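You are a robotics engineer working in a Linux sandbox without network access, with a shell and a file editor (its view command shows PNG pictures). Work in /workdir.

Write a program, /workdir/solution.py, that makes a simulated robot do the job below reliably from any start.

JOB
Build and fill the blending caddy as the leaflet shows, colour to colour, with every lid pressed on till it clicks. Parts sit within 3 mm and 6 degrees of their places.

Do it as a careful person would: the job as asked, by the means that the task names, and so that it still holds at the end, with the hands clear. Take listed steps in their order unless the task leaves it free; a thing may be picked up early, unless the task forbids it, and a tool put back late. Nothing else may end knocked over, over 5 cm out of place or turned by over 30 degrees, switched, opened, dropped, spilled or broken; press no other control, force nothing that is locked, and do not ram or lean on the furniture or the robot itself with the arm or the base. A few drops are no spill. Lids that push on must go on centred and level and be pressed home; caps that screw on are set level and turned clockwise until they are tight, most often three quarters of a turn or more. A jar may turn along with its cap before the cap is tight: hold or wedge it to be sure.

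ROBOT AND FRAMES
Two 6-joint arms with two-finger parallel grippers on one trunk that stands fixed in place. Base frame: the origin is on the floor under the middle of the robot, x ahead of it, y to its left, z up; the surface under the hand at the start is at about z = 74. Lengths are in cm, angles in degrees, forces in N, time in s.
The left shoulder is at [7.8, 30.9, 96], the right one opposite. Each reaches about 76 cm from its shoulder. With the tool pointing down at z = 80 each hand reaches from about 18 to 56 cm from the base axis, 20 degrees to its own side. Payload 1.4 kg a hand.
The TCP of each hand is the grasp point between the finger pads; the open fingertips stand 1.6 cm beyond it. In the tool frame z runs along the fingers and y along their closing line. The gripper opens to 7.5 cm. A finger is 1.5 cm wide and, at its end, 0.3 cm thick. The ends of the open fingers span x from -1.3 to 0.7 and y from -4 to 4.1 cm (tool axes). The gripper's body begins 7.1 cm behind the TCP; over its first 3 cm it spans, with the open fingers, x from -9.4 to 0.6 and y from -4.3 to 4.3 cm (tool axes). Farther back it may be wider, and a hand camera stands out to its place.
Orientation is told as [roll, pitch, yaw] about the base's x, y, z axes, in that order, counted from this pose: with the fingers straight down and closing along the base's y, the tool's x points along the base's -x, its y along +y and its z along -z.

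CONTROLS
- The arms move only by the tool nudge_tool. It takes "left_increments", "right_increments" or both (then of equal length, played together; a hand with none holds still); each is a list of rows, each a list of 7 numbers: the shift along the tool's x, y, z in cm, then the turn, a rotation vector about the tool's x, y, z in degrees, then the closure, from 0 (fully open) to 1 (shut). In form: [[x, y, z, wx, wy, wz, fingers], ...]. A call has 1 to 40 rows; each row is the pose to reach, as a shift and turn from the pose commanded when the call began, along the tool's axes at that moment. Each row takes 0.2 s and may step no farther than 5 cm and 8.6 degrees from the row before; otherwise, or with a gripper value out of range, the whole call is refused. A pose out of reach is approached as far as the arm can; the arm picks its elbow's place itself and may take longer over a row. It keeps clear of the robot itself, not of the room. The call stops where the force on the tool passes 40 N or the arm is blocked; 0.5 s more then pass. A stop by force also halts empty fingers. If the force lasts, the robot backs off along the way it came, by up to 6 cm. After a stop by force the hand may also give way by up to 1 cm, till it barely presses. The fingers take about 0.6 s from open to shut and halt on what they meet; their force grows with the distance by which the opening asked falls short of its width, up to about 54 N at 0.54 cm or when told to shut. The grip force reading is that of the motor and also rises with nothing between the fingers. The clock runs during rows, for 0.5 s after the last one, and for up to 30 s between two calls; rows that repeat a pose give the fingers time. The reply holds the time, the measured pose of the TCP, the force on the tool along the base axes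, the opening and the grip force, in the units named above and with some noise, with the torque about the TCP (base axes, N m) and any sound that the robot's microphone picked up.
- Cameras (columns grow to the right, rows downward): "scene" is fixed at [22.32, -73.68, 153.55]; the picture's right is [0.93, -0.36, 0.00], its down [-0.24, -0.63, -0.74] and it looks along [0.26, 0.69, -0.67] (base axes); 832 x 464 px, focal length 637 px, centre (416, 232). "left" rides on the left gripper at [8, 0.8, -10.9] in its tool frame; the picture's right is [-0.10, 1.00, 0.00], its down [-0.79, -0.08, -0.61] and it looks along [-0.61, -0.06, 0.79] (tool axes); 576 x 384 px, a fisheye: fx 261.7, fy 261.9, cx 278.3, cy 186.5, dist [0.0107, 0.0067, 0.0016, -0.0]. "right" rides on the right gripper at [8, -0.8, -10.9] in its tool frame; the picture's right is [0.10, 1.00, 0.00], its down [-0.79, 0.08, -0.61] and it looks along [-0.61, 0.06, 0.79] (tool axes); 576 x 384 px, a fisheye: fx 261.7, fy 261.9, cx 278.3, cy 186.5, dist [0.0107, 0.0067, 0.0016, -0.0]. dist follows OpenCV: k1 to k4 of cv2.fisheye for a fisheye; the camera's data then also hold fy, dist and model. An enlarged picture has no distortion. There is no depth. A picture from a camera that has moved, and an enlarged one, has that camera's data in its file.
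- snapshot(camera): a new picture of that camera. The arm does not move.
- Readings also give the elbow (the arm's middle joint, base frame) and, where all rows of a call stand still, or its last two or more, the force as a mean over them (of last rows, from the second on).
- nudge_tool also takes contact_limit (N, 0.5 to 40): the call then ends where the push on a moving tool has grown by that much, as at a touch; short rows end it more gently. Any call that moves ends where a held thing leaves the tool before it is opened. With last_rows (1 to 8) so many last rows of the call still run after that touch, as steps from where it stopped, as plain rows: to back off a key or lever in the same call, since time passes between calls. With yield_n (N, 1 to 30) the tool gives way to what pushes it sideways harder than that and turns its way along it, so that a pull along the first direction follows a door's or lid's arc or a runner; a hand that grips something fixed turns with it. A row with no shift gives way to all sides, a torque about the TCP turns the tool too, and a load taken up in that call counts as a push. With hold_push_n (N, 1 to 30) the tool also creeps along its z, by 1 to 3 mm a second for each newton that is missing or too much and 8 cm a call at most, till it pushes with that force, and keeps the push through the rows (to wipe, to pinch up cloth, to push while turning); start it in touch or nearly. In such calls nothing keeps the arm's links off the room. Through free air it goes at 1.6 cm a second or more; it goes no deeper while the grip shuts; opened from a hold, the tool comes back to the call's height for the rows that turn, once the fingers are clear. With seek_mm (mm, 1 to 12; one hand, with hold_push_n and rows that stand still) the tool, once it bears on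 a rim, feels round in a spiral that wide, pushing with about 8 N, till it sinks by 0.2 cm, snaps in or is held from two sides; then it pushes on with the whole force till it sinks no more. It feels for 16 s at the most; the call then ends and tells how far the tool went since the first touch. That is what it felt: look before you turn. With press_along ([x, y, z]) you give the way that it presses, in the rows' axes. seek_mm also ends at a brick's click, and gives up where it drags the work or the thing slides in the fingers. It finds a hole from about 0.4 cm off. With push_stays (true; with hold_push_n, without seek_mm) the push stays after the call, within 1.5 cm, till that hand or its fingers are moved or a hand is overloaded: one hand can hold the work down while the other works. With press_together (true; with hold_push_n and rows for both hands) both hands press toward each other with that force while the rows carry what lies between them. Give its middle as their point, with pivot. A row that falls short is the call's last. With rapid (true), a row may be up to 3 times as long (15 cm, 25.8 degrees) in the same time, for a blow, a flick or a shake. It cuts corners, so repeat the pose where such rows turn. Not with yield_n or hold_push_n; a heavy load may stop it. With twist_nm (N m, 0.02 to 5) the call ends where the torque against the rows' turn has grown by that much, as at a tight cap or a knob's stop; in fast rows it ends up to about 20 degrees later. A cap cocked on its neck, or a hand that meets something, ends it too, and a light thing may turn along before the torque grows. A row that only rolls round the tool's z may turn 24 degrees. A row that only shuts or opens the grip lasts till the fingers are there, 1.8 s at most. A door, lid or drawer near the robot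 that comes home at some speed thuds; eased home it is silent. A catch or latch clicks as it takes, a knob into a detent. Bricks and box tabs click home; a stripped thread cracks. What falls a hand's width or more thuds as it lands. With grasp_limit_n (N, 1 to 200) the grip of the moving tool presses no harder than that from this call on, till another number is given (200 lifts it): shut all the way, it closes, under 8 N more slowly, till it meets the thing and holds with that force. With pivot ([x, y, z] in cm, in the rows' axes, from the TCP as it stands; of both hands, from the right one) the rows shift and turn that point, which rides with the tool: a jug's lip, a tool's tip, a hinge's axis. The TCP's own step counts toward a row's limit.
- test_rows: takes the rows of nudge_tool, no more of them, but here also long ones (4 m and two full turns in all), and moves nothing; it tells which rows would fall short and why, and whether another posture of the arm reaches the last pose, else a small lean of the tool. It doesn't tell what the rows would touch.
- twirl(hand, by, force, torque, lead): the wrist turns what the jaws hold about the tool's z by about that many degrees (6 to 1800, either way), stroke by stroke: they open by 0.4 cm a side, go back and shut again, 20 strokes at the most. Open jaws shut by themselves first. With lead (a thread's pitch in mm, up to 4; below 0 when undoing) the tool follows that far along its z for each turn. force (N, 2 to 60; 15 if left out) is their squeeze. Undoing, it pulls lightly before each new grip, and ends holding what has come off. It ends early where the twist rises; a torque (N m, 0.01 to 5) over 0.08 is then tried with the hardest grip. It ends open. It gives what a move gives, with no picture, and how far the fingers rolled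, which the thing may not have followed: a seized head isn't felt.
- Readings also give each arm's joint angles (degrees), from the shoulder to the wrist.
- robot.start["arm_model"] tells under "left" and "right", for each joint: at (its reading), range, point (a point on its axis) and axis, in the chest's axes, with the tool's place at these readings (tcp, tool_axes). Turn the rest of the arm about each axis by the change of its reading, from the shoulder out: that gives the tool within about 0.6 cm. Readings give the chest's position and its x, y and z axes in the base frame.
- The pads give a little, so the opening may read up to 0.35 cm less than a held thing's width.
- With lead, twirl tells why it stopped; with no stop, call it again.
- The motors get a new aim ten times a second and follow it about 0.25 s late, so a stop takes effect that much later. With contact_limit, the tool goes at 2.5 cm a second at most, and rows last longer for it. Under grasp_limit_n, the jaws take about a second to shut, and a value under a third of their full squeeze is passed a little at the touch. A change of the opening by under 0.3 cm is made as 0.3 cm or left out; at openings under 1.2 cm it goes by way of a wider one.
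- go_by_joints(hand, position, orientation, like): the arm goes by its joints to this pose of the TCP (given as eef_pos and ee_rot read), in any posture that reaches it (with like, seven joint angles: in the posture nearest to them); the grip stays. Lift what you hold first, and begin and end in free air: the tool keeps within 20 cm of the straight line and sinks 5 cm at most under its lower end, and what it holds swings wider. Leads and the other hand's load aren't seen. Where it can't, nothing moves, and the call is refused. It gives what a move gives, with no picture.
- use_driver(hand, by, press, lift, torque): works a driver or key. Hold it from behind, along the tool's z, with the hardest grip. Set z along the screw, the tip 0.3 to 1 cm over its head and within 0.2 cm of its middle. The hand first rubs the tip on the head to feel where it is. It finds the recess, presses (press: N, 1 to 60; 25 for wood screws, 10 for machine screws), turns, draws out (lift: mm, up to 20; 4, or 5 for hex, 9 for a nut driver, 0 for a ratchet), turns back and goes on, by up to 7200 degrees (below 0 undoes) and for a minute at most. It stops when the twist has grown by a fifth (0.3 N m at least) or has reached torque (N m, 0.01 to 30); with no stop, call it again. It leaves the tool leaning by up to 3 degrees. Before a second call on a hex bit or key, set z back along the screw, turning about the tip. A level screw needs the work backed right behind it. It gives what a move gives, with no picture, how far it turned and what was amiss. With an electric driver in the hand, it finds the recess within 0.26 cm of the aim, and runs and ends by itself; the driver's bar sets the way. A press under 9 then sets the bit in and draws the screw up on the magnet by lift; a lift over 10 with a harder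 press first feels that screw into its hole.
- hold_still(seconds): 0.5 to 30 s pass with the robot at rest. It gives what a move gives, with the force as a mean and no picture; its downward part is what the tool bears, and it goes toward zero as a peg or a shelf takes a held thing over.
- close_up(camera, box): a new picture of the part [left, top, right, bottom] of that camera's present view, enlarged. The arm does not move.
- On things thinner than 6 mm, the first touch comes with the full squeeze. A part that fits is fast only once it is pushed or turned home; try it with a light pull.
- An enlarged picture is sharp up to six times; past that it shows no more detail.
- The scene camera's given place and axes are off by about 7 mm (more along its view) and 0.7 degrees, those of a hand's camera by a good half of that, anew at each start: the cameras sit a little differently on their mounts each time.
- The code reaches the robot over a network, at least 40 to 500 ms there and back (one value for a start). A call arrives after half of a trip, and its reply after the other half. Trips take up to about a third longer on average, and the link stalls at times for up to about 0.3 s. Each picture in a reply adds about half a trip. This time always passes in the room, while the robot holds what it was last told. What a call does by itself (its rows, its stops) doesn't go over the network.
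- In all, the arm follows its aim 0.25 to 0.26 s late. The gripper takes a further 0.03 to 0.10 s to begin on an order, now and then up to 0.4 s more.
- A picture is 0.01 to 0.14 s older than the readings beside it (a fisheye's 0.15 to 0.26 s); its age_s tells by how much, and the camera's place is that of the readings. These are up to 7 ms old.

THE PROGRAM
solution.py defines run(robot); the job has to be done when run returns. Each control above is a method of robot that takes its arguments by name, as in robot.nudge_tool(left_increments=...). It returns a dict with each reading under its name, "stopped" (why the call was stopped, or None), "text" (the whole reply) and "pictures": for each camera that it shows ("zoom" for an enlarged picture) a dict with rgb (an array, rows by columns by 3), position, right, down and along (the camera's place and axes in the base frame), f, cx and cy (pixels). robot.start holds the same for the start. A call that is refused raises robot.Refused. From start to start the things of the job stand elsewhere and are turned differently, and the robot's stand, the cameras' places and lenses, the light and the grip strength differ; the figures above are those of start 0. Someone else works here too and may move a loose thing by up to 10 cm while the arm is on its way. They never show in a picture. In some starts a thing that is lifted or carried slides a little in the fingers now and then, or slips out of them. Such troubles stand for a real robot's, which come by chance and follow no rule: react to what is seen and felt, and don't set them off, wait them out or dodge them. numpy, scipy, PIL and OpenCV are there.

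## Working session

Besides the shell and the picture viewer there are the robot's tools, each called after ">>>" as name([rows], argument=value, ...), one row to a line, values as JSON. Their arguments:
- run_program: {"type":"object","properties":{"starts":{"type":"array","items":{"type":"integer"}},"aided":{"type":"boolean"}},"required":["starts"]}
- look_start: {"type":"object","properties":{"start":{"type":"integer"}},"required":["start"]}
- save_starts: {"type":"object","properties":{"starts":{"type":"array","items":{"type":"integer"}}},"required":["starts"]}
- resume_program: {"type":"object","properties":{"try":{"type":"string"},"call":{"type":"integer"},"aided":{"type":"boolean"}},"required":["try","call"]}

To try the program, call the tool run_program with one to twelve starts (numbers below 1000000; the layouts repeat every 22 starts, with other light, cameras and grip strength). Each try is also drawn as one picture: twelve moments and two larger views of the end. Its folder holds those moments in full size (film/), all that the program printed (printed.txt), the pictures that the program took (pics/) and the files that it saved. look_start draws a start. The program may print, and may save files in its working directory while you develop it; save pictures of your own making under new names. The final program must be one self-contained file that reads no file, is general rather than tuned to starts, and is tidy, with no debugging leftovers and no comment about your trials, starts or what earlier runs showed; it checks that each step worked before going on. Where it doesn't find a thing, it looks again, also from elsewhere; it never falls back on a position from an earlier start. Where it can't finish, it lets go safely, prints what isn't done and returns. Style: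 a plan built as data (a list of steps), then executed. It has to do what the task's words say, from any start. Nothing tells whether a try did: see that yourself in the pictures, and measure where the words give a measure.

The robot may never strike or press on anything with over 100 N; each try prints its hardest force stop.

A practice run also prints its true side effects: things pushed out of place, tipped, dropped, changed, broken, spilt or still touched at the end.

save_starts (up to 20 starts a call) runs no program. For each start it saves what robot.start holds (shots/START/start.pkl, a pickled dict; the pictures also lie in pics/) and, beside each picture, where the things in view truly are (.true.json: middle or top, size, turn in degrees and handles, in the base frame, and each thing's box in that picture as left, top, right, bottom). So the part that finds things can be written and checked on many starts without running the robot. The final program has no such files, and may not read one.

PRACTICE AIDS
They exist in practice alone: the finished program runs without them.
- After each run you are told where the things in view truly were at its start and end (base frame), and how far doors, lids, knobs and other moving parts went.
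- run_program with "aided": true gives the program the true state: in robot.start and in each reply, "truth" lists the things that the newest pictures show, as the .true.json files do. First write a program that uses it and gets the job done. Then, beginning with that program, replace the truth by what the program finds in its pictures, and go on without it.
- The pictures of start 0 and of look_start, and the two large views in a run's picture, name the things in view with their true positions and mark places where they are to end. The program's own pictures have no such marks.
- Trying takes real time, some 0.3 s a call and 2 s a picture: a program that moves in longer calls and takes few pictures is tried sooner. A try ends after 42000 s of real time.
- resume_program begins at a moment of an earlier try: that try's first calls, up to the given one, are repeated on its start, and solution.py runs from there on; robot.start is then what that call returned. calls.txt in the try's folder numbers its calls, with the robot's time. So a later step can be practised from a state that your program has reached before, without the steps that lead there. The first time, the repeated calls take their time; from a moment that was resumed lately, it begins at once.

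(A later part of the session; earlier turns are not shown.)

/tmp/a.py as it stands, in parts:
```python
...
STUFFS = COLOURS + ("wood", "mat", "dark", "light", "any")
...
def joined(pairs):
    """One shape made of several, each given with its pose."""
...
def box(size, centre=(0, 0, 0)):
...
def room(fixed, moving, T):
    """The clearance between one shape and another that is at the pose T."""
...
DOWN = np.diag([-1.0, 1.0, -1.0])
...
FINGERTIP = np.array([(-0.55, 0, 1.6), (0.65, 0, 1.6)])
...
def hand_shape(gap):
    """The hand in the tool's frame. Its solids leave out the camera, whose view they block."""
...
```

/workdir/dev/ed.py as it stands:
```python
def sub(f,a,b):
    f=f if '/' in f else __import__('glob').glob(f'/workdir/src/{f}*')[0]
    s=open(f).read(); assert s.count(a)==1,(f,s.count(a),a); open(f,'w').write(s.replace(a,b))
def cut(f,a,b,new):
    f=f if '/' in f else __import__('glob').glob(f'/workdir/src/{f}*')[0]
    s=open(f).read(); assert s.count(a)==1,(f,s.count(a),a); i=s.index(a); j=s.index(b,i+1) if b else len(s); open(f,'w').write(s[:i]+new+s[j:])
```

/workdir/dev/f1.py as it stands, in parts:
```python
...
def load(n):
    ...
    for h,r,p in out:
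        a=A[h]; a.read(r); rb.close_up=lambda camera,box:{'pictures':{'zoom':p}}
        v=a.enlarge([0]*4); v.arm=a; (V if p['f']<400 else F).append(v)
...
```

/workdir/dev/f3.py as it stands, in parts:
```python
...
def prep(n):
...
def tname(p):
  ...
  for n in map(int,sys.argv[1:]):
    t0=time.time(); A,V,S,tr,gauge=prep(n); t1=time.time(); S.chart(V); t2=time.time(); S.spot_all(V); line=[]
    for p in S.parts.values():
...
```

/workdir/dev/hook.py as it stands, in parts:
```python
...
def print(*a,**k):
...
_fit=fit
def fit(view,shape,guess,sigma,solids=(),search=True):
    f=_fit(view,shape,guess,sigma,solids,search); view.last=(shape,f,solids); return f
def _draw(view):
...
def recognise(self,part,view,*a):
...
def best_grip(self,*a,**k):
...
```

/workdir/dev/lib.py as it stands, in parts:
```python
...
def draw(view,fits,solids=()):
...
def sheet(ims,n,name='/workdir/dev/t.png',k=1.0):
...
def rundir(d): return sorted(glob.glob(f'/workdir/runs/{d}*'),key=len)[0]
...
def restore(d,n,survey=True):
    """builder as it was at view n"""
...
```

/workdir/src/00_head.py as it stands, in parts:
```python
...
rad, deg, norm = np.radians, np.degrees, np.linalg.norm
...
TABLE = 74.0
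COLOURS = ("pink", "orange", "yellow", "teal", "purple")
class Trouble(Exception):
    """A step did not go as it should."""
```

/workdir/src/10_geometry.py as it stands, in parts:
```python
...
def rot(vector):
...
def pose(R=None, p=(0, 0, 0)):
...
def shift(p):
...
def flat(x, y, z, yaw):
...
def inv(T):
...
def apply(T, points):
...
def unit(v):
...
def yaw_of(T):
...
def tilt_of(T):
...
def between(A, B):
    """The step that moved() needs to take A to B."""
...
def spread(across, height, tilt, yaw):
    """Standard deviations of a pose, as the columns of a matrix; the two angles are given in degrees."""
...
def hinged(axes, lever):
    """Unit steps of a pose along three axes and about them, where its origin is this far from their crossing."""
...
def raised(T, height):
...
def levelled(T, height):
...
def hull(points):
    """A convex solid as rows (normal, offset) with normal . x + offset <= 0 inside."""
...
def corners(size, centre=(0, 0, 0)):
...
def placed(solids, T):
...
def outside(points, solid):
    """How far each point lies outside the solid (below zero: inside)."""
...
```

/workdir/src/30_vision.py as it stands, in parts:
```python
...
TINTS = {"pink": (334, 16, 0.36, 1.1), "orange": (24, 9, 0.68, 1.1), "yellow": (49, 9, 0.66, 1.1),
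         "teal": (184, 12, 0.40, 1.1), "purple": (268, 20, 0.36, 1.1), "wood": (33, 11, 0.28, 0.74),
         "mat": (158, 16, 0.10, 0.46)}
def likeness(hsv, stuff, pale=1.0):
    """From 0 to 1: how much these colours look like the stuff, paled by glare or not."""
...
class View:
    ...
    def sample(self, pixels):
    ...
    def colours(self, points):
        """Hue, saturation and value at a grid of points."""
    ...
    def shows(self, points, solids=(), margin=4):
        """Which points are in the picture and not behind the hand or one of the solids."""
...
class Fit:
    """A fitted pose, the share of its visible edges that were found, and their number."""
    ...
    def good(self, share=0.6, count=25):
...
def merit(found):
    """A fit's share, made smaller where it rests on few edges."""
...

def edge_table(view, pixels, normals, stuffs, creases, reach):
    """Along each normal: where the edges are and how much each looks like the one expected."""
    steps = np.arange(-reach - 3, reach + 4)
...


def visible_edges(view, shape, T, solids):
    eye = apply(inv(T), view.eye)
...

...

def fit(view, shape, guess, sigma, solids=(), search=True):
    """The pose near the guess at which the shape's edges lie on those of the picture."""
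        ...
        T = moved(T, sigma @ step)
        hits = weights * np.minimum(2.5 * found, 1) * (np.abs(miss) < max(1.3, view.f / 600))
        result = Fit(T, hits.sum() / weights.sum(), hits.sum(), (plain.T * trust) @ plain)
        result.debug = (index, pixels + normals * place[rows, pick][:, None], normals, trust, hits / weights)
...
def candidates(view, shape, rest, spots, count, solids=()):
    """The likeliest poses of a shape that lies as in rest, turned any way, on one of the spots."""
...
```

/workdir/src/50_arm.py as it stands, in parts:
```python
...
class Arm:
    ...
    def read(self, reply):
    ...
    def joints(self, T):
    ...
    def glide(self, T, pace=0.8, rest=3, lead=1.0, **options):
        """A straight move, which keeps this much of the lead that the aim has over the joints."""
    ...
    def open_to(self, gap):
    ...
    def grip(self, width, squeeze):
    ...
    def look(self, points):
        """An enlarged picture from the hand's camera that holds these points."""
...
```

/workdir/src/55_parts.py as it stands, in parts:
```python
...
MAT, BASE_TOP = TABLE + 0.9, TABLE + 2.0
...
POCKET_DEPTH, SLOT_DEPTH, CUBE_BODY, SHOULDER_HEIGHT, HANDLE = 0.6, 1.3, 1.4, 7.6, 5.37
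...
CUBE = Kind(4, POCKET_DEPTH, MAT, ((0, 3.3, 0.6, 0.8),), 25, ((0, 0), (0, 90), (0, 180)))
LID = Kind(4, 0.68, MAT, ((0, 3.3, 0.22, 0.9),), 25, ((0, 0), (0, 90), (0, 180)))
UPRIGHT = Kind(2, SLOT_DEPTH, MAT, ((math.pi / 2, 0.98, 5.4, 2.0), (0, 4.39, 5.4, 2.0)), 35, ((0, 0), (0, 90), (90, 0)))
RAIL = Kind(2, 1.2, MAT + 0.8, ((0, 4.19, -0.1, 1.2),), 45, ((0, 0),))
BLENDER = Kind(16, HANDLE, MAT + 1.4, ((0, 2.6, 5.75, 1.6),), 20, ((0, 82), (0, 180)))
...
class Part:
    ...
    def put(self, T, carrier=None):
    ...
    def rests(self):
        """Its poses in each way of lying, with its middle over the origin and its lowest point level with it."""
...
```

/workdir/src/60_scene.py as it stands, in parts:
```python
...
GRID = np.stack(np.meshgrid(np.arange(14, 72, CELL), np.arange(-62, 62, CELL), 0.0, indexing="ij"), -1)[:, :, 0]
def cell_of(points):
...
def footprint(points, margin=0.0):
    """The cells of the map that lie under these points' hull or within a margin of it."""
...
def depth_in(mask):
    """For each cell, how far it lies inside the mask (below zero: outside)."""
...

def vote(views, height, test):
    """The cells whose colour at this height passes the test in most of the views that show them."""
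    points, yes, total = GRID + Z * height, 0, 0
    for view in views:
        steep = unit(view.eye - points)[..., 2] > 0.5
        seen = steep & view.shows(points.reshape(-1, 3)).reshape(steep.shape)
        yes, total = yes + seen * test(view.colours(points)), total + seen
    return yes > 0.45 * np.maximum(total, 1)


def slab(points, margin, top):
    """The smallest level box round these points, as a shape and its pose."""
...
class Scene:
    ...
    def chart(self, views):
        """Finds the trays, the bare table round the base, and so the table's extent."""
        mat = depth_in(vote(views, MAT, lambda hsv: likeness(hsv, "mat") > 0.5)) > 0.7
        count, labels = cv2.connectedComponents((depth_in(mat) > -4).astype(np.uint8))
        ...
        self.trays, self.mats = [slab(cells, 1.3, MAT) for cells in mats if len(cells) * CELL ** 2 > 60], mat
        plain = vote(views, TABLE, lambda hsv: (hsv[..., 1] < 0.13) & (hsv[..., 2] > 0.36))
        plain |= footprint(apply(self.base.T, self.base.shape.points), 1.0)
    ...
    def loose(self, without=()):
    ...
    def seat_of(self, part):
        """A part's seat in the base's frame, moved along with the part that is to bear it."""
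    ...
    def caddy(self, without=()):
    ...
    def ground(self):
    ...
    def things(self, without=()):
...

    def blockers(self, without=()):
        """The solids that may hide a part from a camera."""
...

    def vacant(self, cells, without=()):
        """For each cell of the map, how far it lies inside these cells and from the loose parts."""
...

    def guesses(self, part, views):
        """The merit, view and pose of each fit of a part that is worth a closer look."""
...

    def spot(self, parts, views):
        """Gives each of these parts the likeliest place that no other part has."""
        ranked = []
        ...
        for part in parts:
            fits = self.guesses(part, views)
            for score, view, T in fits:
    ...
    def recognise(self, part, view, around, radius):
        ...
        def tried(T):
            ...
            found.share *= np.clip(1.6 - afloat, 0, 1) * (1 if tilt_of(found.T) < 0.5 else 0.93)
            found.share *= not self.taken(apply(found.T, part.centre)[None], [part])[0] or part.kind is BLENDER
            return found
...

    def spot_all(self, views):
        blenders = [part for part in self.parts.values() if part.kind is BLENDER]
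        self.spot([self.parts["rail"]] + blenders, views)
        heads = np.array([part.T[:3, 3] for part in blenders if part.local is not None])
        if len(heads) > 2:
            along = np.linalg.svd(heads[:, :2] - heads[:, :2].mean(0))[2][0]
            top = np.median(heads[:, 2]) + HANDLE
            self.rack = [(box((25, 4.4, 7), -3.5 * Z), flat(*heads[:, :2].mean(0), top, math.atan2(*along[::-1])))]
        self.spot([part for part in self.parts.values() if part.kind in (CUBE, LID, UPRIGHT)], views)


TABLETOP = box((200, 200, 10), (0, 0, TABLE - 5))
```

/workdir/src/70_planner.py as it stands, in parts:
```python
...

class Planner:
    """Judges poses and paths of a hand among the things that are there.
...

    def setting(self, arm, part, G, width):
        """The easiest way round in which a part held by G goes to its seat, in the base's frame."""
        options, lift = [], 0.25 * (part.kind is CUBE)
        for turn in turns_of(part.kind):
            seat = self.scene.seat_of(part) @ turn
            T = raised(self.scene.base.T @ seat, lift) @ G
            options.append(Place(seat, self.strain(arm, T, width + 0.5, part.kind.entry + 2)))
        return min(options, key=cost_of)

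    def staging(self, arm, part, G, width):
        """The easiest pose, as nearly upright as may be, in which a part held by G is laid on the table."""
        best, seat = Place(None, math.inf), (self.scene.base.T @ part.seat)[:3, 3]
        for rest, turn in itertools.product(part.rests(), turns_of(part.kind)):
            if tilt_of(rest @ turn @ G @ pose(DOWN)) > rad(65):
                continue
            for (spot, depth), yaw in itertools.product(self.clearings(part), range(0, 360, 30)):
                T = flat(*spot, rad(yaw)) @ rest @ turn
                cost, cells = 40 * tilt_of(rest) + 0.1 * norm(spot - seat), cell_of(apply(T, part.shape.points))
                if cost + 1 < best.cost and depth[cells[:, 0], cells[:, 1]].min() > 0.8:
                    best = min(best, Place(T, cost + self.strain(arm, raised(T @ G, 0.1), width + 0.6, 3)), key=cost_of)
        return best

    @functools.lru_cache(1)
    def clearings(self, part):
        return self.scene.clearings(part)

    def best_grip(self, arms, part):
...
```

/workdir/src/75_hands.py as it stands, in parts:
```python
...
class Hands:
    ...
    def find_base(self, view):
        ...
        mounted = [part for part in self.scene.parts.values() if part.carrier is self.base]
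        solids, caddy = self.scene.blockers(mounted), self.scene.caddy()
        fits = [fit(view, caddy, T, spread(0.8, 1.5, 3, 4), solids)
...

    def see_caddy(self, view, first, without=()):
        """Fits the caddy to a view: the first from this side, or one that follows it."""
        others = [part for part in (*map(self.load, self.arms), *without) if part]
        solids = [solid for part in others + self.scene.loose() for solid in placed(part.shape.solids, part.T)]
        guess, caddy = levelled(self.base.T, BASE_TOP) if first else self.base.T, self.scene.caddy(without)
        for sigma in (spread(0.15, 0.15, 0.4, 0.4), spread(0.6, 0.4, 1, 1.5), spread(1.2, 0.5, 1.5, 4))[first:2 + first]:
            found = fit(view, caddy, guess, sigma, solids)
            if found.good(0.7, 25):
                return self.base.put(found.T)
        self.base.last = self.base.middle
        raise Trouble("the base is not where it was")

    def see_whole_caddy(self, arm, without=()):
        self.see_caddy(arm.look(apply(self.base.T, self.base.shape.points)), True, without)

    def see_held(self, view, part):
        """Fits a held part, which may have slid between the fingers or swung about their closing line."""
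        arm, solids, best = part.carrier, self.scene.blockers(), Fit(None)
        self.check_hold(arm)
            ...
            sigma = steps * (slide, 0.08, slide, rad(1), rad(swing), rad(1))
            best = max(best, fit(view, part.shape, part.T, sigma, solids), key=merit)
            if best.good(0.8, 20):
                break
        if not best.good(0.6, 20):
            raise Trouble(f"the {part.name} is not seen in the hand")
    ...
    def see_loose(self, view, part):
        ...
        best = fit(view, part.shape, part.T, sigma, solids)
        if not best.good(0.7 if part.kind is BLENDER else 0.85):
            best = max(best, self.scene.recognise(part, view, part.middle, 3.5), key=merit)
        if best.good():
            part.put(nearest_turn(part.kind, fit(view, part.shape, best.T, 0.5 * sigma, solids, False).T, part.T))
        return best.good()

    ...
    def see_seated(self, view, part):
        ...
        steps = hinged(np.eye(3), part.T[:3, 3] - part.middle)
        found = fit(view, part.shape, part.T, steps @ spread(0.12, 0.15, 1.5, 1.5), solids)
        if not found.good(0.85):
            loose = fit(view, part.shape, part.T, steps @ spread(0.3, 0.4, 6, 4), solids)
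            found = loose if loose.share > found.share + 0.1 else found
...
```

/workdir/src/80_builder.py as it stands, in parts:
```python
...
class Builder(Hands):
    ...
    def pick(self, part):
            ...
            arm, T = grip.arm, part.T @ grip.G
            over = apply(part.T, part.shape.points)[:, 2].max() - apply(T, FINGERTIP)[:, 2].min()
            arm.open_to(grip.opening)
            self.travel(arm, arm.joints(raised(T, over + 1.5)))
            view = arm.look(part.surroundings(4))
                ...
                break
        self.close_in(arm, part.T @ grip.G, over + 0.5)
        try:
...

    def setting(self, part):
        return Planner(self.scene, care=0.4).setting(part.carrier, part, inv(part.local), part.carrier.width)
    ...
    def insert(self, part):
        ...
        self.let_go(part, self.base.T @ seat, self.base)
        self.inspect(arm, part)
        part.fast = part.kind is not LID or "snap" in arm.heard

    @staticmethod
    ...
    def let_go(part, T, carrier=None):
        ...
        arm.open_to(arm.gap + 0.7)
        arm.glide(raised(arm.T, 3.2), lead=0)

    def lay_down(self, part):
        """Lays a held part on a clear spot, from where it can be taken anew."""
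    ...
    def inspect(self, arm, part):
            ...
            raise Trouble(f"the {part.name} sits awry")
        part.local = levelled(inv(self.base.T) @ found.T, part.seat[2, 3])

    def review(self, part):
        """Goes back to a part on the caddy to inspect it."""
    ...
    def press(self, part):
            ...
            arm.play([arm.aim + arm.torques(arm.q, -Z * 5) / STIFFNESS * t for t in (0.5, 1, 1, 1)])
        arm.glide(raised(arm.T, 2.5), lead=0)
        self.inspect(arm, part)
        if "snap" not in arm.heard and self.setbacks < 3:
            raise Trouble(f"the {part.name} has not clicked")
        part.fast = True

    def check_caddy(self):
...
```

View /workdir/dev/t.png

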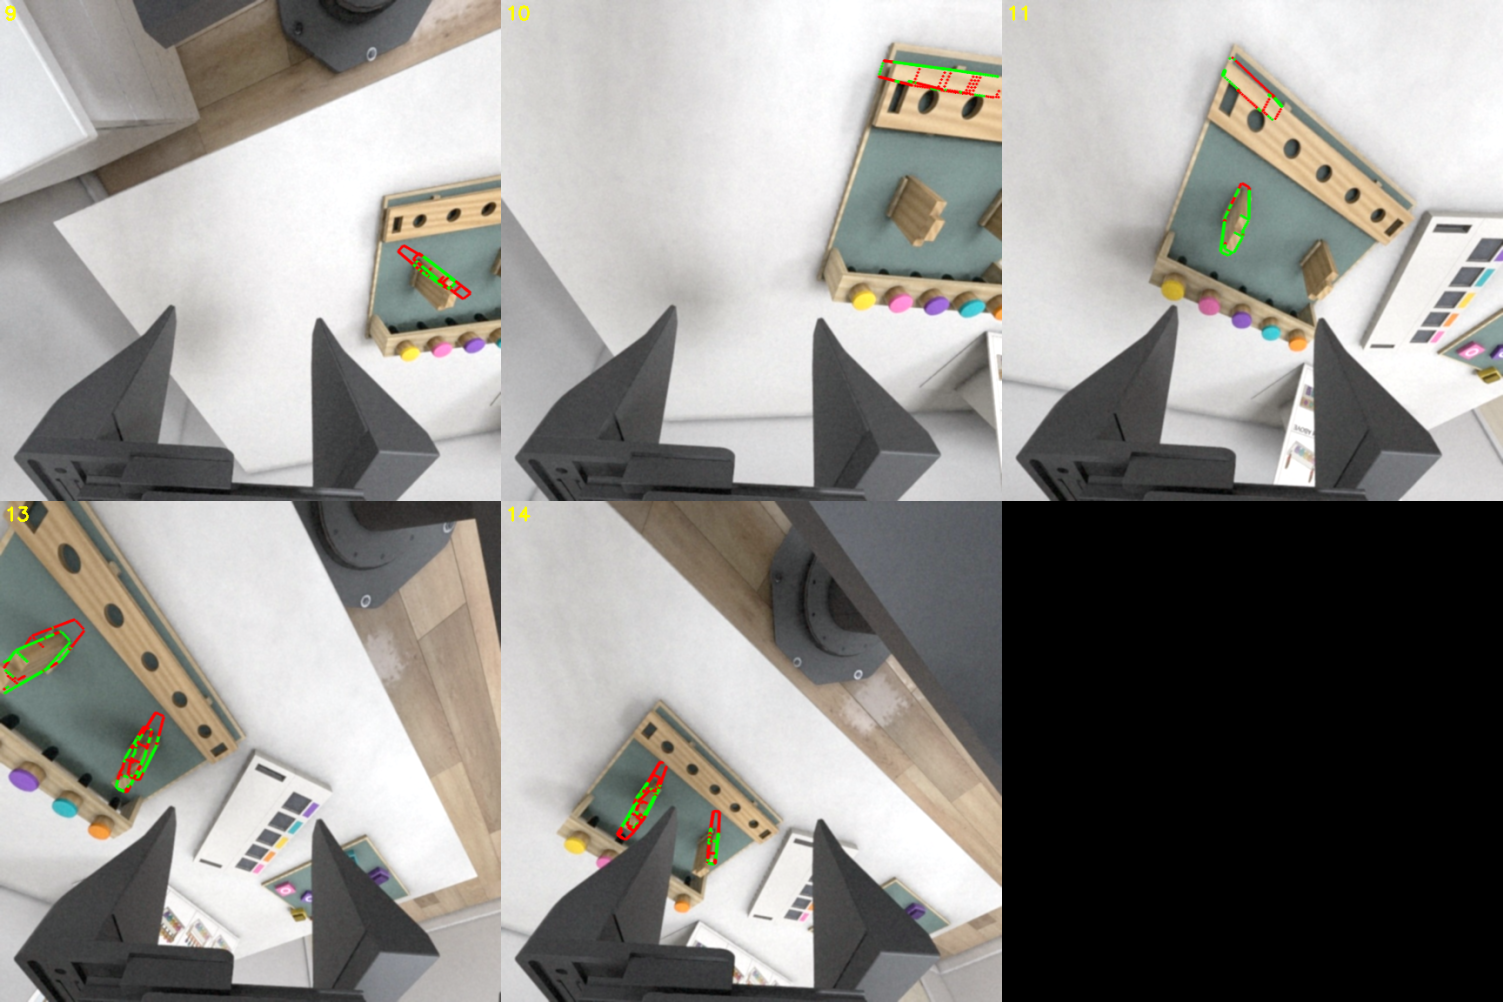

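```bash
cd /workdir/dev; sed -n '/^if __name__/,$p' f3.py; python - <<'EOF'
from ed import *
cut('60','def vote(','def slab','''def vote(views, height, test):
    """For each cell, in what share of the views that show it its colour at this height passes the test."""
    points, yes, total = GRID + Z * height, 0, 0
    for view in views:
        steep = unit(view.eye - points)[..., 2] > 0.5
        seen = steep & view.shows(points.reshape(-1, 3)).reshape(steep.shape)
        yes, total = yes + seen * test(view.colours(points)), total + seen
    return yes / np.maximum(total, 1)


''')
sub('60','likeness(hsv, "mat") > 0.5)) > 0.7','likeness(hsv, "mat") > 0.5) > 0.45) > 0.7')
sub('60','(hsv[..., 2] > 0.36))','(hsv[..., 2] > 0.36)) > 0.45')
cut('60','    def blockers(','    def vacant','''    def fixtures(self, without=()):
        """The solids of the parts that are in no hand, and of the rack."""
        return self.things(without).solids[1:] + [solid for shape, T in self.rack for solid in placed(shape.solids, T)]

    def blockers(self, without=()):
        """The solids that may hide a part from a camera."""
        there = self.base.local is not None and self.base not in without
        return self.fixtures(without) + (placed(self.base.shape.solids, self.base.T) if there else [])

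    def taken(self, points, without=()):
        """Which of these points are in or just over another known thing."""
        solids = self.fixtures(without)
        return np.min([outside(points, solid) for solid in solids] or [np.full(len(points), 9)], axis=0) < 0.25

''')
sub('75','self.scene.blockers(mounted), self.scene.caddy()','self.scene.blockers(mounted + [self.base]), self.scene.caddy()')
cut('60','    def guesses(','    def spot(','''    def posts(self, views):
        """The likeliest poses of boards that stand on a tray, by where all views see wood at several heights."""
        wood = np.mean([vote(views, MAT + height, lambda hsv: likeness(hsv, "wood")) for height in (2, 3.5, 5, 6.5)], 0)
        free = (depth_in(self.mats) > -3) & ~self.taken((GRID + Z * (MAT + 3)).reshape(-1, 3)).reshape(wood.shape)
        yaws, board, found = rad(np.arange(0, 180, 10)), np.linspace(-2 * Y, 2 * Y, 7), []
        cells = GRID[free]
        scores = np.array([sum(weight * wood[tuple(cell_of(cells[:, None] + (board + X * x) @ rot(Z * yaw).T).T)].mean(0)
                               for x, weight in ((0, 1), (-2, -0.3), (2, -0.3))) for yaw in yaws])
        while len(found) < 3 and scores.size and scores.max() > 0.1:
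            k, cell = np.unravel_index(scores.argmax(), scores.shape)
            found.append((scores.max(), flat(*cells[cell, :2], MAT, yaws[k])))
            scores[:, norm(cells - cells[cell], axis=1) < 4] = 0
        return found

    def guesses(self, part, views):
        """The merit, view and pose of each fit of a part that is worth a closer look."""
        rest, small = shift(Z * part.kind.foot), part.kind in (CUBE, LID)
        spots = GRID[self.table]
        spots = spots[~self.taken(spots + apply(rest, part.centre), [part])]
        solids, fits = self.blockers([part]), []
        posts = [T for _, T in self.posts(views)] if part.kind is UPRIGHT else []
        for view in views:
            for T in posts or candidates(view, part.shape, rest, spots, 2 if part.kind is RAIL else 4, solids):
                for guess in self.lying(part, T) if small else [T]:
                    found = fit(view, part.shape, guess, spread(0.4, 0.3, 5 if small else 1.5, 7), solids)
                    if found.good(0.4, 20):
                        fits.append((merit(found) - 0.005 * norm(view.eye - T[:3, 3]), view, found.T))
        return fits

''')
sub('/workdir/dev/f1.py',"a=A[h]; a.read(r);","a=A[h]; a.read({'text':'',**r});")
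sub('/workdir/dev/f3.py',"S.spot_all(V); line=[]","S.spot_all(V); line=[]; U=[S.parts[k+' upright'] for k in('first','second')]; L=[u.local for u in U]; [u.put(None) for u in U]; print('  posts',[(round(float(s),2),round(min(norm(apply(gauge,T[:3,3])[:2]-t['centre'][:2]) for t in tr if 'upright' in t['name']),1),round(deg(yaw_of(T)))) for s,T in S.posts(V)]); [u.put(l) for u,l in zip(U,L)]")
EOF
timeout 570 python f3.py 1 2 3 4 6 7 8 9 10 11 12 13 2>&1 | sed 's/np.float64//g'
```

```text
if __name__=='__main__':
  ims=[]
  for n in map(int,sys.argv[1:]):
    t0=time.time(); A,V,S,tr,gauge=prep(n); t1=time.time(); S.chart(V); t2=time.time(); S.spot_all(V); line=[]
    for p in S.parts.values():
        if p.local is None: line.append(p.name+' NONE'); continue
        d=min([norm((gauge@p.T)[:2,3]-t['centre'][:2]) for t in tr if t['name']==tname(p)] or [-1])
        if d>1.2 or (p.kind in(CUBE,LID) and not .01<p.T[0,3]<75) or not S.table[tuple(cell_of(p.T[:3,3]))] or (p.kind in(CUBE,LID) and p.T[1,3]<0): line.append(f'{p.name} {d:.1f}')
    print(n,len(S.trays),line,np.round([t1-t0,t2-t1,time.time()-t2],1),flush=True); ims.append(label(picture(S,V),str(n)))
  sheet(ims,2,name=f'/workdir/dev/t{"" if sys.argv[1]=="1" else 2}.png')
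  posts [(0.77, (0.6), 90), (0.76, (0.1), 90), (0.61, (8.7), 90)]
1 2 [] [ 2.1  0.4 18.2]
  posts [(0.91, (0.7), 90), (0.73, (0.3), 90), (0.59, (8.6), 110)]
2 2 ['yellow blender 1.5'] [ 2.2  0.4 20.5]
  posts [(0.91, (0.0), 70), (0.75, (0.1), 70), (0.51, (12.7), 60)]
3 2 [] [ 2.   0.4 18.9]
  posts [(1.0, (0.8), 70), (0.97, (0.1), 90), (0.74, (3.3), 70)]
4 2 [] [ 1.9  0.4 21. ]
  posts [(0.84, (0.1), 90), (0.76, (0.5), 90), (0.61, (59.2), 120)]
6 2 [] [ 2.   0.4 18.4]
  posts [(0.93, (0.6), 70), (0.75, (0.5), 70), (0.68, (8.5), 90)]
7 2 [] [ 1.7  0.4 16.3]
  posts [(0.82, (10.3), 80), (0.8, (0.4), 70), (0.8, (0.2), 70)]
8 2 ['yellow blender 81.5'] [ 1.6  0.4 21. ]
  posts [(0.97, (0.2), 70), (0.89, (0.3), 70), (0.64, (8.3), 70)]
9 2 [] [ 2.1  0.4 20.4]
  posts [(0.88, (0.3), 90), (0.85, (0.3), 90), (0.65, (9.7), 0)]
10 2 [] [ 1.8  0.4 19.1]
  posts [(0.9, (0.5), 90), (0.77, (0.1), 90), (0.67, (66.3), 100)]
11 2 [] [ 1.9  0.4 20.2]
  posts [(0.95, (0.3), 70), (0.91, (0.7), 80), (0.64, (8.2), 70)]
12 2 [] [ 2.1  0.4 24.7]
  posts [(0.78, (0.4), 90), (0.75, (0.2), 90), (0.67, (58.5), 150)]
13 2 ['pink cube 1.8'] [ 2.2  0.4 20.6]
```

```bash
cd /workdir/dev; python - <<'EOF'
from ed import *
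sub('60','found.append((scores.max(), flat(*cells[cell, :2], MAT, yaws[k])))','found.append(flat(*cells[cell, :2], MAT, yaws[k]))')
sub('60','while len(found) < 3 and scores.size and scores.max() > 0.1','while len(found) < 5 and scores.size and scores.max() > 0.3')
sub('60','posts = [T for _, T in self.posts(views)] if','posts = self.posts(views) if')
sub('60','def guesses(self, part, views):','def guesses(self, part, views, cells):')
sub('60','''        spots = GRID[self.table]
        spots = spots[~self.taken(spots + apply(rest''','''        spots = GRID[cells]
        spots = spots[~self.taken(spots + apply(rest''')
sub('60','''    def spot(self, parts, views):
        """Gives each of these parts the likeliest place that no other part has."""''','''    def spot(self, parts, views, cells):
        """Gives each of these parts the likeliest place on these cells that no other part has."""''')
sub('60','fits = self.guesses(part, views)','fits = self.guesses(part, views, cells)')
cut('60','    def spot_all','TABLETOP = ','''    def spot_all(self, views):
        """Finds the rail, the blenders that hang side by side in their rack, and then the rest."""
        blenders = [part for part in self.parts.values() if part.kind is BLENDER]
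        self.spot([self.parts["rail"]] + blenders, views, self.table)
        seen = {part: part.T[:3, 3] for part in blenders if part.local is not None}
        row = [part for part, point in seen.items() if sum(norm(point - other) < 11 for other in seen.values()) > 1]
        if len(row) > 2:
            self.spot([part for part in blenders if part not in row], views,
                      footprint(np.array([seen[part] for part in row]), 6))
            feet = np.array([part.T[:3, 3] for part in blenders if part.local is not None])
            along = np.linalg.svd(feet[:, :2] - feet[:, :2].mean(0))[2][0]
            top = flat(*feet[:, :2].mean(0), np.median(feet[:, 2]) + HANDLE, math.atan2(along[1], along[0]))
            self.rack = [(box((25, 4.4, 7), -3.5 * Z), top)]
        self.spot([part for part in self.parts.values() if part.kind in (CUBE, LID, UPRIGHT)], views, self.table)


''')
s=open('f3.py').read(); i=s.index('; U=[S.parts'); j=s.index('\n',i); open('f3.py','w').write(s[:i]+s[j:])
EOF
cat > s5.py <<'EOF'
from f3 import *
A,V,S,tr,gauge=prep(8); S.chart(V)
for c in COLOURS:
    p=S.parts[c+' blender']; print(c,[t['centre'] for t in tr if t['name']==tname(p)])
    for m,v,T in sorted(S.guesses(p,V,S.table),key=lambda e:-e[0])[:6]: print('  ',round(m,2),V.index(v),(gauge@T)[:3,3])
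S.spot_all(V); print(S.parts['yellow blender'].T[:3,3])
EOF
python s5.py
```

```text
pink [[45.8, -36.7, 80.0]]
   0.3 7 [ 45.611 -36.684  76.36 ]
   0.26 6 [ 45.376 -36.754  76.353]
   0.18 5 [ 45.123 -36.639  76.37 ]
orange [[49.4, -23.3, 80.0]]
   0.33 9 [ 49.139 -23.317  76.263]
   0.32 0 [25.749 38.793 76.352]
   0.29 7 [ 49.191 -23.41   76.33 ]
   0.29 6 [ 48.923 -23.491  76.277]
   0.28 3 [ 49.647 -23.853  76.174]
   0.26 4 [35.947 18.706 76.29 ]
yellow [[44.6, -41.1, 80.0]]
   0.34 0 [36.208 40.007 76.246]
   0.3 6 [ 44.175 -41.119  76.373]
   0.29 1 [38.723 39.5   76.283]
   0.27 5 [ 43.975 -41.003  76.257]
   0.18 1 [42.31  39.666 76.353]
   0.16 0 [40.129 40.279 76.312]
teal [[48.2, -27.8, 80.0]]
   0.33 9 [ 48.039 -28.001  76.086]
   0.26 7 [ 48.05  -27.86   76.195]
   0.24 5 [ 47.599 -27.791  76.122]
   0.22 6 [ 47.773 -27.896  76.17 ]
   0.15 3 [ 48.415 -28.214  76.276]
   0.13 4 [28.636 20.847 76.307]
purple [[47.0, -32.2, 80.0]]
   0.35 9 [ 46.717 -32.404  76.198]
   0.32 7 [ 46.78  -32.256  76.384]
   0.28 6 [ 46.614 -32.321  76.23 ]
   0.24 5 [ 46.354 -32.24   76.186]
[ 43.729 -42.213  76.373]
```

```bash
cd /workdir/dev; python - <<'EOF'
from ed import *
cut('60','''        row = [part for part, point''','''        if len(row) > 2''','''        row = max(([part for part in seen if norm(seen[part] - point) < 20] for point in seen.values()), key=len, default=[])
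''')
sub('60','''        for view in views:
            for T in posts or''','''        if part.kind is BLENDER:
            solids = solids + [hull(corners((200, 200, 1), Z * (part.kind.foot + HANDLE - 0.9)))]
        for view in views:
            for T in posts or''')
EOF
cat > s5.py <<'EOF'
from f3 import *
for n in map(int,sys.argv[1:]):
  A,V,S,tr,gauge=prep(n); S.chart(V); o=[]
  for c in COLOURS:
    p=S.parts[c+' blender']; t=[t['centre'] for t in tr if t['name']==tname(p)]
    if not t: continue
    g=[(m,norm((gauge@T)[:2,3]-t[0][:2])<2) for m,v,T in S.guesses(p,V,S.table)]
    o.append('%.2f/%.2f'%(max([m for m,k in g if k]+[0]),max([m for m,k in g if not k]+[0])))
  print(n,o)
EOF
python s5.py 1 2 8 9 11 13
```

```text
1 ['0.33/0.19', '0.51/0.30', '0.44/0.29', '0.48/0.10', '0.49/0.13']
2 ['0.33/0.15', '0.50/0.37', '0.43/0.43', '0.43/0.15', '0.43/0.10']
8 ['0.40/0.13', '0.43/0.32', '0.36/0.41', '0.39/0.17', '0.46/0.23']
9 ['0.34/0.17', '0.51/0.36', '0.49/0.19', '0.50/0.19', '0.48/0.18']
11 ['0.32/0.21', '0.50/0.35', '0.47/0.26', '0.48/0.19', '0.46/0.22']
13 ['0.31/0.19', '0.50/0.32', '0.40/0.29', '0.45/0.12', '0.49/0.16']
```

```bash
cd /workdir/dev; python - <<'EOF'
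from ed import *
cut('30','def edge_table','def visible_edges','''def edge_table(view, pixels, normals, stuffs, creases, reach, glare):
    """Along each normal: where the edges are and how much each looks like the one expected.

    An edge between the wrong colours keeps the share of its strength that is put down to glare.
    """
    steps = np.arange(-reach - 3, reach + 4)
    line = pixels[:, None] + steps[None, :, None] * normals[:, None]
    across = normals[:, None, ::-1] * (2, -2)
    profile = (view.sample(line - across) + view.sample(line) + view.sample(line + across)) / 3
    slope = norm(profile[:, 4:-2] - profile[:, 2:-4], axis=2)
    before = norm(profile[:, 3:-3] - profile[:, 1:-5], axis=2)
    after = norm(profile[:, 5:-1] - profile[:, 3:-3], axis=2)
    peak = (slope > before) & (slope >= after)
    place = steps[3:-3] + np.where(peak, 0.5 * (before - after) / np.minimum(before - 2 * slope + after, -1e-9), 0)
    strength = np.clip((slope / (profile[:, 3:-3].mean(2) + 0.15) - 0.035) / 0.12, 0, 1) * peak
    hsv, match = cv2.cvtColor(cv2.blur(profile, (3, 1)), cv2.COLOR_RGB2HSV), np.ones_like(strength)
    for index in np.unique(stuffs):
        rows, stuff = stuffs == index, STUFFS[index]
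        inner, outer = hsv[rows, :-6], hsv[rows, 6:]
        if stuff in TINTS:
            inner, outer = likeness(inner, stuff, 0.6), likeness(outer, stuff, 0.6)
            match[rows] = np.where(creases[rows, None], inner * outer, inner * (1 - 0.5 * outer))
        elif stuff == "dark":
            match[rows] = inner[..., 2] < outer[..., 2]
        elif stuff == "light":
            match[rows] = inner[..., 1] < outer[..., 1] - 0.12
    return place, strength * np.maximum(match, glare)


''')
sub('30','solids=(), search=True):','solids=(), search=True, glare=0.0):')
sub('30','stuffs, creases, reach)\n        step','stuffs, creases, reach, glare)\n        step')
sub('30','''        hits = weights * np.minimum(2.5 * found, 1) * (np.abs(miss) < max(1.3, view.f / 600))
''','''        near = np.clip(0.045 * view.f / norm(points - view.eye, axis=1), 1.3, 3.5)
        hits = weights * np.minimum(2.5 * found, 1) * (np.abs(miss) < near)
''')
h='/workdir/dev/hook.py'
sub(h,'''def fit(view,shape,guess,sigma,solids=(),search=True):
    f=_fit(view,shape,guess,sigma,solids,search);''','''def fit(view,shape,guess,sigma,solids=(),*a,**k):
    f=_fit(view,shape,guess,sigma,solids,*a,**k);''')
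EOF
cat > h1.py <<'EOF'
from lib import *
import re
ims=[]
for d in ('019_start9','019_start6'):
  log=open(rundir(d)+'/log.txt').read()
  for n in [int(x) for x in re.findall(r'v(\d+) held',log)][::3]+([77,79,81] if d[-1]=='9' else []):
    B,v=restore(d,n,False); p=B.load(B.arm); tool=v.rec['tool']; T=tool@p.local
    sig=hinged(tool[:3,:3],T[:3,3]-apply(tool,Z))*(.5,.08,.5,rad(1),rad(10),rad(1)); so=B.scene.blockers()
    f=fit(v,p.shape,T,sig,so); g=fit(v,p.shape,T,sig,so,glare=.3)
    print(d[-1],n,p.name,'%.2f %.2f'%(f.share,g.share),(between(f.T,g.T)*(10,10,10,57,57,57)).round(1))
    if d[-1]=='9' and n in(77,79): ims.append(draw(v,[(p.shape,g)],so))
sheet(ims,3)
EOF
python h1.py
```

```text
9 20 pink cube 0.98 0.98 [ 0.  0. -0.  0.  0.  0.]
9 26 orange cube 0.96 0.97 [ 0. -0.  0. -0. -0.  0.]
9 32 yellow cube 0.98 0.99 [-0.  0.  0. -0.  0. -0.]
9 36 yellow cube 0.74 0.84 [-0. -0.  0. -0. -0. -0.]
9 42 teal cube 0.97 0.98 [ 0.  0. -0.  0. -0. -0.]
9 48 purple cube 0.98 0.99 [ 0. -0.  0. -0. -0.  0.]
9 54 pink lid 1.00 1.00 [0. 0. 0. 0. 0. 0.]
9 79 orange lid 0.35 0.80 [ 1.8 -0.2 -0.4  0.1 -0.6  0.5]
9 85 orange lid 0.37 0.81 [ 1.6 -0.1 -0.4  0.1 -0.5  0.4]
9 77 orange lid 0.78 0.91 [-0.  0.  0.  0.  0.  0.]
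9 79 orange lid 0.35 0.80 [ 1.8 -0.2 -0.4  0.1 -0.6  0.5]
9 81 orange lid 0.36 0.84 [ 1.1 -0.  -0.3  0.1 -0.4  0.3]
6 22 pink cube 0.98 0.99 [-0. -0. -0. -0.  0. -0.]
6 29 orange cube 0.88 0.88 [-0.  0.  0. -0. -0. -0.]
6 35 yellow cube 0.99 0.99 [-0.  0. -0.  0.  0.  0.]
6 41 yellow cube 0.99 0.99 [ 0. -0. -0.  0. -0. -0.]
6 46 teal cube 0.73 0.89 [ 0.   0.1 -0.   0.  -0.  -0. ]
6 51 teal cube 0.98 0.99 [-0. -0. -0.  0.  0.  0.]
6 57 purple cube 0.96 0.96 [ 0. -0. -0.  0. -0.  0.]
6 63 pink lid 0.99 0.99 [0. 0. 0. 0. 0. 0.]
6 68 pink lid 1.00 1.00 [0. 0. 0. 0. 0. 0.]
6 77 orange lid 0.99 0.99 [0. 0. 0. 0. 0. 0.]
6 86 yellow lid 0.96 0.96 [0. 0. 0. 0. 0. 0.]
6 95 teal lid 0.98 0.98 [0. 0. 0. 0. 0. 0.]
6 104 purple lid 0.99 0.99 [0. 0. 0. 0. 0. 0.]
6 113 first upright 0.99 0.99 [ 0.  0. -0.  0. -0. -0.]
```

View /workdir/dev/t.png

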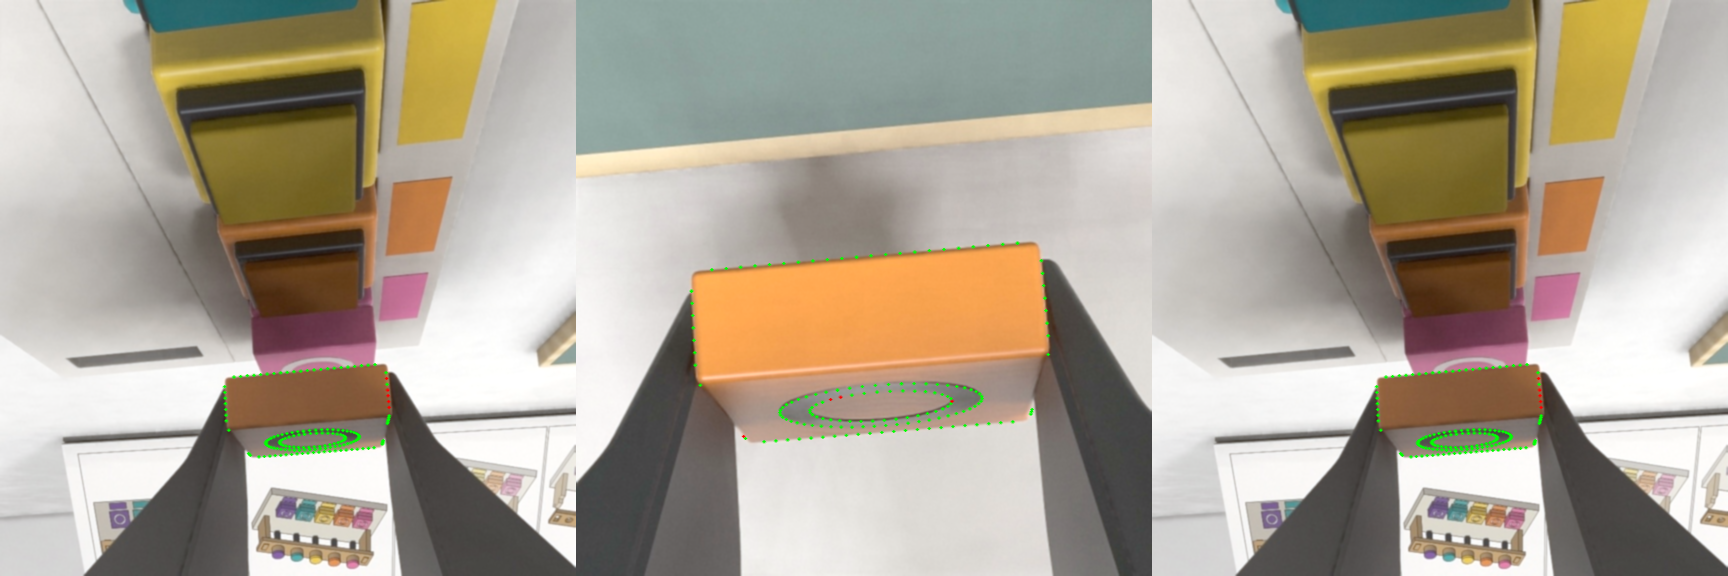

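```bash
cd /workdir/dev; python - <<'EOF'
from ed import *
cut('75','    def see_caddy(','    def see_whole','''    def see_caddy(self, view, first, without=()):
        """Fits the caddy to a view: the first from this side, or one that follows it."""
        others = [part for part in (*map(self.load, self.arms), *without) if part]
        solids = [solid for part in others + self.scene.loose() for solid in placed(part.shape.solids, part.T)]
        guess, caddy = levelled(self.base.T, BASE_TOP) if first else self.base.T, self.scene.caddy(without)
        sigmas = (spread(0.15, 0.15, 0.4, 0.4), spread(0.6, 0.4, 1, 1.5), spread(1.2, 0.5, 1.5, 4))
        best = Fit(None)
        for sigma in sigmas[1:] if first else sigmas[:2]:
            found = fit(view, caddy, guess, sigma, solids)
            best = found if found.share > best.share + 0.05 else best
            if best.good(0.7):
                break
        if not best.good(0.64 if first else 0.55):
            self.base.last = self.base.middle
            raise Trouble("the base is not where it was")
        self.base.put(best.T)

''')
sub('75','fit(view, part.shape, part.T, sigma, solids), key=merit)\n            if best.good(0.8, 20)','fit(view, part.shape, part.T, sigma, solids, glare=0.3), key=merit)\n            if best.good(0.85, 20)')
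sub('75','if not best.good(0.6, 20):','if not best.good(0.62, 20):')
sub('75','spread(0.12, 0.15, 1.5, 1.5), solids)','spread(0.12, 0.15, 1.5, 1.5), solids, glare=0.2)')
sub('75','spread(0.3, 0.4, 6, 4), solids)','spread(0.3, 0.4, 6, 4), solids, glare=0.2)')
sub('75','''        if not best.good(0.7 if part.kind is BLENDER else 0.85):
            best = max(best, self.scene.recognise(part, view, part.middle, 3.5), key=merit)
        if best.good():
''','''        if not best.good(0.7 if part.kind in (BLENDER, UPRIGHT) else 0.85):
            best = max(best, self.scene.recognise(part, view, part.middle, 3.5), key=merit)
        if best.good(0.62, 45):
''')
sub('75','''solids, False).T, part.T))
        return best.good()''','''solids, False).T, part.T))
        return best.good(0.62, 45)''')
sub('60','''            found.share *= not self.taken''','''            found.share *= min(1, found.count / 120) if part.kind in (UPRIGHT, RAIL) else 1
            found.share *= not self.taken''')
sub('80','''        arm.glide(raised(arm.T, 3.2), lead=0)

''','''        arm.glide(raised(arm.T, max(3, depth_of(arm.T, part) + 1.5)), lead=0)

''')
sub('80','''            over = apply(part.T, part.shape.points)[:, 2].max() - apply(T, FINGERTIP)[:, 2].min()
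            arm.open_to(grip.opening)
            self.travel(arm, arm.joints(raised(T, over + 1.5)))''','''            arm.open_to(grip.opening)
            self.travel(arm, arm.joints(raised(T, depth_of(T, part) + 1.5)))''')
sub('80','self.close_in(arm, part.T @ grip.G, over + 0.5)','self.close_in(arm, part.T @ grip.G, depth_of(part.T @ grip.G, part) + 0.5)')
sub('70','''class Planner:''','''def depth_of(tool, part):
    """How far the fingertips reach below the top of a part."""
    return apply(part.T, part.shape.points)[:, 2].max() - apply(tool, FINGERTIP)[:, 2].min()


class Planner:''')
sub('80','''        arm.glide(raised(arm.T, 2.5), lead=0)
        self.inspect(arm, part)
        if "snap" not in arm.heard and self.setbacks < 3:
            raise Trouble(f"the {part.name} has not clicked")
        part.fast = True
''','''        part.fast = "snap" in arm.heard
        arm.glide(raised(arm.T, 2.5), lead=0)
        if not part.fast:
            raise Trouble(f"the {part.name} has not clicked")
''')
sub('80','''        self.inspect(arm, part)
        part.fast = part.kind is not LID or "snap" in arm.heard
''','''        part.fast = part.kind is LID and "snap" in arm.heard
        self.inspect(arm, part)
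''')
sub('80','''            self.inspect(arm, part)
            part.fast |= part.kind is not LID
''','''            self.inspect(arm, part)
''')
sub('80','''        part.local = levelled(inv(self.base.T) @ found.T, part.seat[2, 3])
''','''        part.local = levelled(inv(self.base.T) @ found.T, part.seat[2, 3])
        part.fast |= part.kind is not LID
''')
cut('70','    def setting(','    @functools.lru_cache(1)','''    def setting(self, arm, part, G, width):
        """The easiest way round in which a part held by G goes to its seat, in the base's frame."""
        options, lift = [], 0.25 * (part.kind is CUBE)
        grazing = max(0, 0.6 - unit(apply(G, arm.camera[:3, 3]) - part.centre)[2]) * (part.kind in (CUBE, LID))
        for turn in turns_of(part.kind):
            seat = self.scene.seat_of(part) @ turn
            T = raised(self.scene.base.T @ seat, lift) @ G
            options.append(Place(seat, self.strain(arm, T, width + 0.5, part.kind.entry + 2) + 40 * grazing ** 2))
        return min(options, key=cost_of)

    def staging(self, arm, part, G, width):
        """The easiest pose, as nearly upright as may be, in which a part held by G is laid on the table."""
        best, seat = Place(None, math.inf), (self.scene.base.T @ part.seat)[:3, 3]
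        for rest, turn in itertools.product(part.rests(), turns_of(part.kind)):
            drop = max(0, 0.1 - apply(rest @ turn @ G, hand_shape(round(width, 1)).points)[:, 2].min())
            if drop > 0.9 or tilt_of(rest @ turn @ G @ pose(DOWN)) > rad(65):
                continue
            for (spot, depth), yaw in itertools.product(self.clearings(part), range(0, 360, 30)):
                T = flat(*spot, rad(yaw)) @ rest @ turn
                cost = 40 * tilt_of(rest) + 10 * drop + 0.1 * norm(spot - seat)
                if cost + 1 < best.cost and depth[tuple(cell_of(apply(T, part.shape.points)).T)].min() > 0.8:
                    cost += self.strain(arm, raised(T @ G, drop + 0.1), width + 0.6, 3)
                    best = min(best, Place(T, cost), key=cost_of)
        return best

''')
EOF
cat > p1.py <<'EOF'
from lib import *
rng=np.random.default_rng(1)
def trial(B,p,rest,xy,yaw):
    S=B.scene; c=tuple(cell_of(np.r_[xy,0])); h=MAT if any(footprint(apply(T,s.points))[c] for s,T in S.trays) else TABLE
    T=flat(*xy,h,yaw)@rest
    if room(joined([(S.ground(),np.eye(4)),(S.things([p]),np.eye(4))]),p.shape,raised(T,.1))<0: return None
    p.put(T); out=[]
    for k in range(4):
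        try: g=Planner(S,[p]).best_grip(B.arms,p)
        except Trouble: return out+['NOGRIP']
        p.local,p.carrier=inv(g.G),g.arm; s=Planner(S,care=.4).setting(g.arm,p,g.G,g.width)
        out.append(f'{g.arm.side[0]}{g.cost:.0f}')
        if s.cost<math.inf: return out+[f'set{s.cost:.0f}']
        s=Planner(S,care=.4).staging(g.arm,p,g.G,g.width); out.append(f'lay{deg(tilt_of(s.T)):.0f}'); p.put(s.T)
    return out+['LOOP']
d=sys.argv[1]
for name,n in eval(sys.argv[2]):
    B,v=restore(d,n); p=B.scene.parts[name]; a=p.T[:2,3].copy(); b=(B.base.T@p.seat)[:2,3]
    for rest in p.rests():
        res=[]; t0=time.time()
        for _ in range(60):
            xy=a+(b-a)*rng.random()+rng.normal(size=2)*3; r=trial(B,p,rest,xy,rng.random()*6.28)
            if r: res.append(f'({xy[0]:.0f},{xy[1]:.0f})'+' '.join(r))
            if len(res)>=6: break
        print(name,round(deg(tilt_of(rest))),'%.0fs'%(time.time()-t0),res,flush=True)
EOF
grep -n -A2 "^pick" ../runs/019_start1/log.txt | grep -o "pick [a-z ]*\| v[0-9]*" | paste -sd' '; timeout 570 python p1.py 019_start1 "[('yellow cube',32),('yellow lid',68),('first upright',95),('pink blender',95)]"
```

```text
pick pink cube t  v19 pick orange cube t  v26 pick yellow cube t  v32 pick teal cube t  v38 pick purple cube t  v44 pick pink lid t  v50 pick orange lid t  v59 pick yellow lid t  v68 pick teal lid t  v77 pick purple lid t  v86 pick first upright t  v95 pick second upright t  v101 pick second upright t pick second upright t pick second upright t pick second upright t pick second upright t pick second upright t pick second upright t pick second upright t
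yellow cube 0 9s ['(51,28)l1 set1', '(52,31)l1 set1', '(42,24)l1 set0', '(57,44)l3 set1', '(49,22)l1 set1', '(43,27)l1 set0']
yellow cube 90 12s ['(49,28)l1 lay90 l4 set25', '(44,20)l5 set14', '(40,22)l1 lay90 l4 set25', '(46,20)l6 set5', '(45,20)l4 set5', '(49,28)l5 set5']
yellow cube 180 73s ['(51,32)l4 lay90 l2 set25', '(43,19)l5 lay90 l2 set25', '(41,19)l5 lay90 l2 set25', '(44,20)l4 lay90 l2 set25', '(41,21)l4 lay90 l2 set25', '(51,31)l5 lay90 l2 set25']
yellow lid 0 8s ['(41,42)l1 set1', '(48,38)l1 set1', '(37,28)l1 set1', '(49,43)l1 set1', '(47,34)l1 set1', '(43,40)l1 set1']
yellow lid 90 10s ['(41,26)l4 set6', '(41,29)l3 set18', '(42,34)l4 set6', '(45,44)l1 lay90 l4 set23', '(39,29)l4 set23', '(44,53)l1 lay90 l4 set23']
yellow lid 180 94s ['(42,28)l6 lay90 l1 lay90 l4 set23', '(52,46)l6 lay90 l1 lay90 l4 set23', '(47,51)l6 lay90 l1 lay90 l4 set23', '(45,34)l6 lay90 l1 lay90 l4 set23', '(41,36)l6 lay90 l1 lay90 l4 set23', '(45,52)l6 lay90 l1 lay90 l4 set23']
first upright 0 6s ['(49,2)l1 set1', '(51,-12)r2 set3', '(51,-7)l3 set2', '(50,-20)r3 set3', '(43,-18)r2 set3', '(48,-8)l3 set2']
first upright 90 14s ['(48,-19)r7 lay0 l1 set1', '(49,-10)r4 lay90 r8 lay0 l1 set1', '(46,-6)l7 set6', '(47,-20)NOGRIP', '(47,-20)r10 lay0 l1 set1', '(46,-9)r7 set5']
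first upright 90 18s ['(49,-20)r2 lay90 r2 set7', '(46,-9)r1 lay90 r3 set6', '(51,-2)l4 set4', '(50,-21)r7 set4', '(48,1)l2 lay90 l1 lay90 l1 lay90 l1 lay90 LOOP', '(49,-8)r1 lay90 r6 lay0 l1 set1']
pink blender 82 25s ['(52,-3)l4 set3', '(52,-8)r2 lay82 r1 set7', '(49,-9)r3 set5', '(53,-5)r3 set6', '(49,-7)r2 set9', '(51,7)l3 set5']
```

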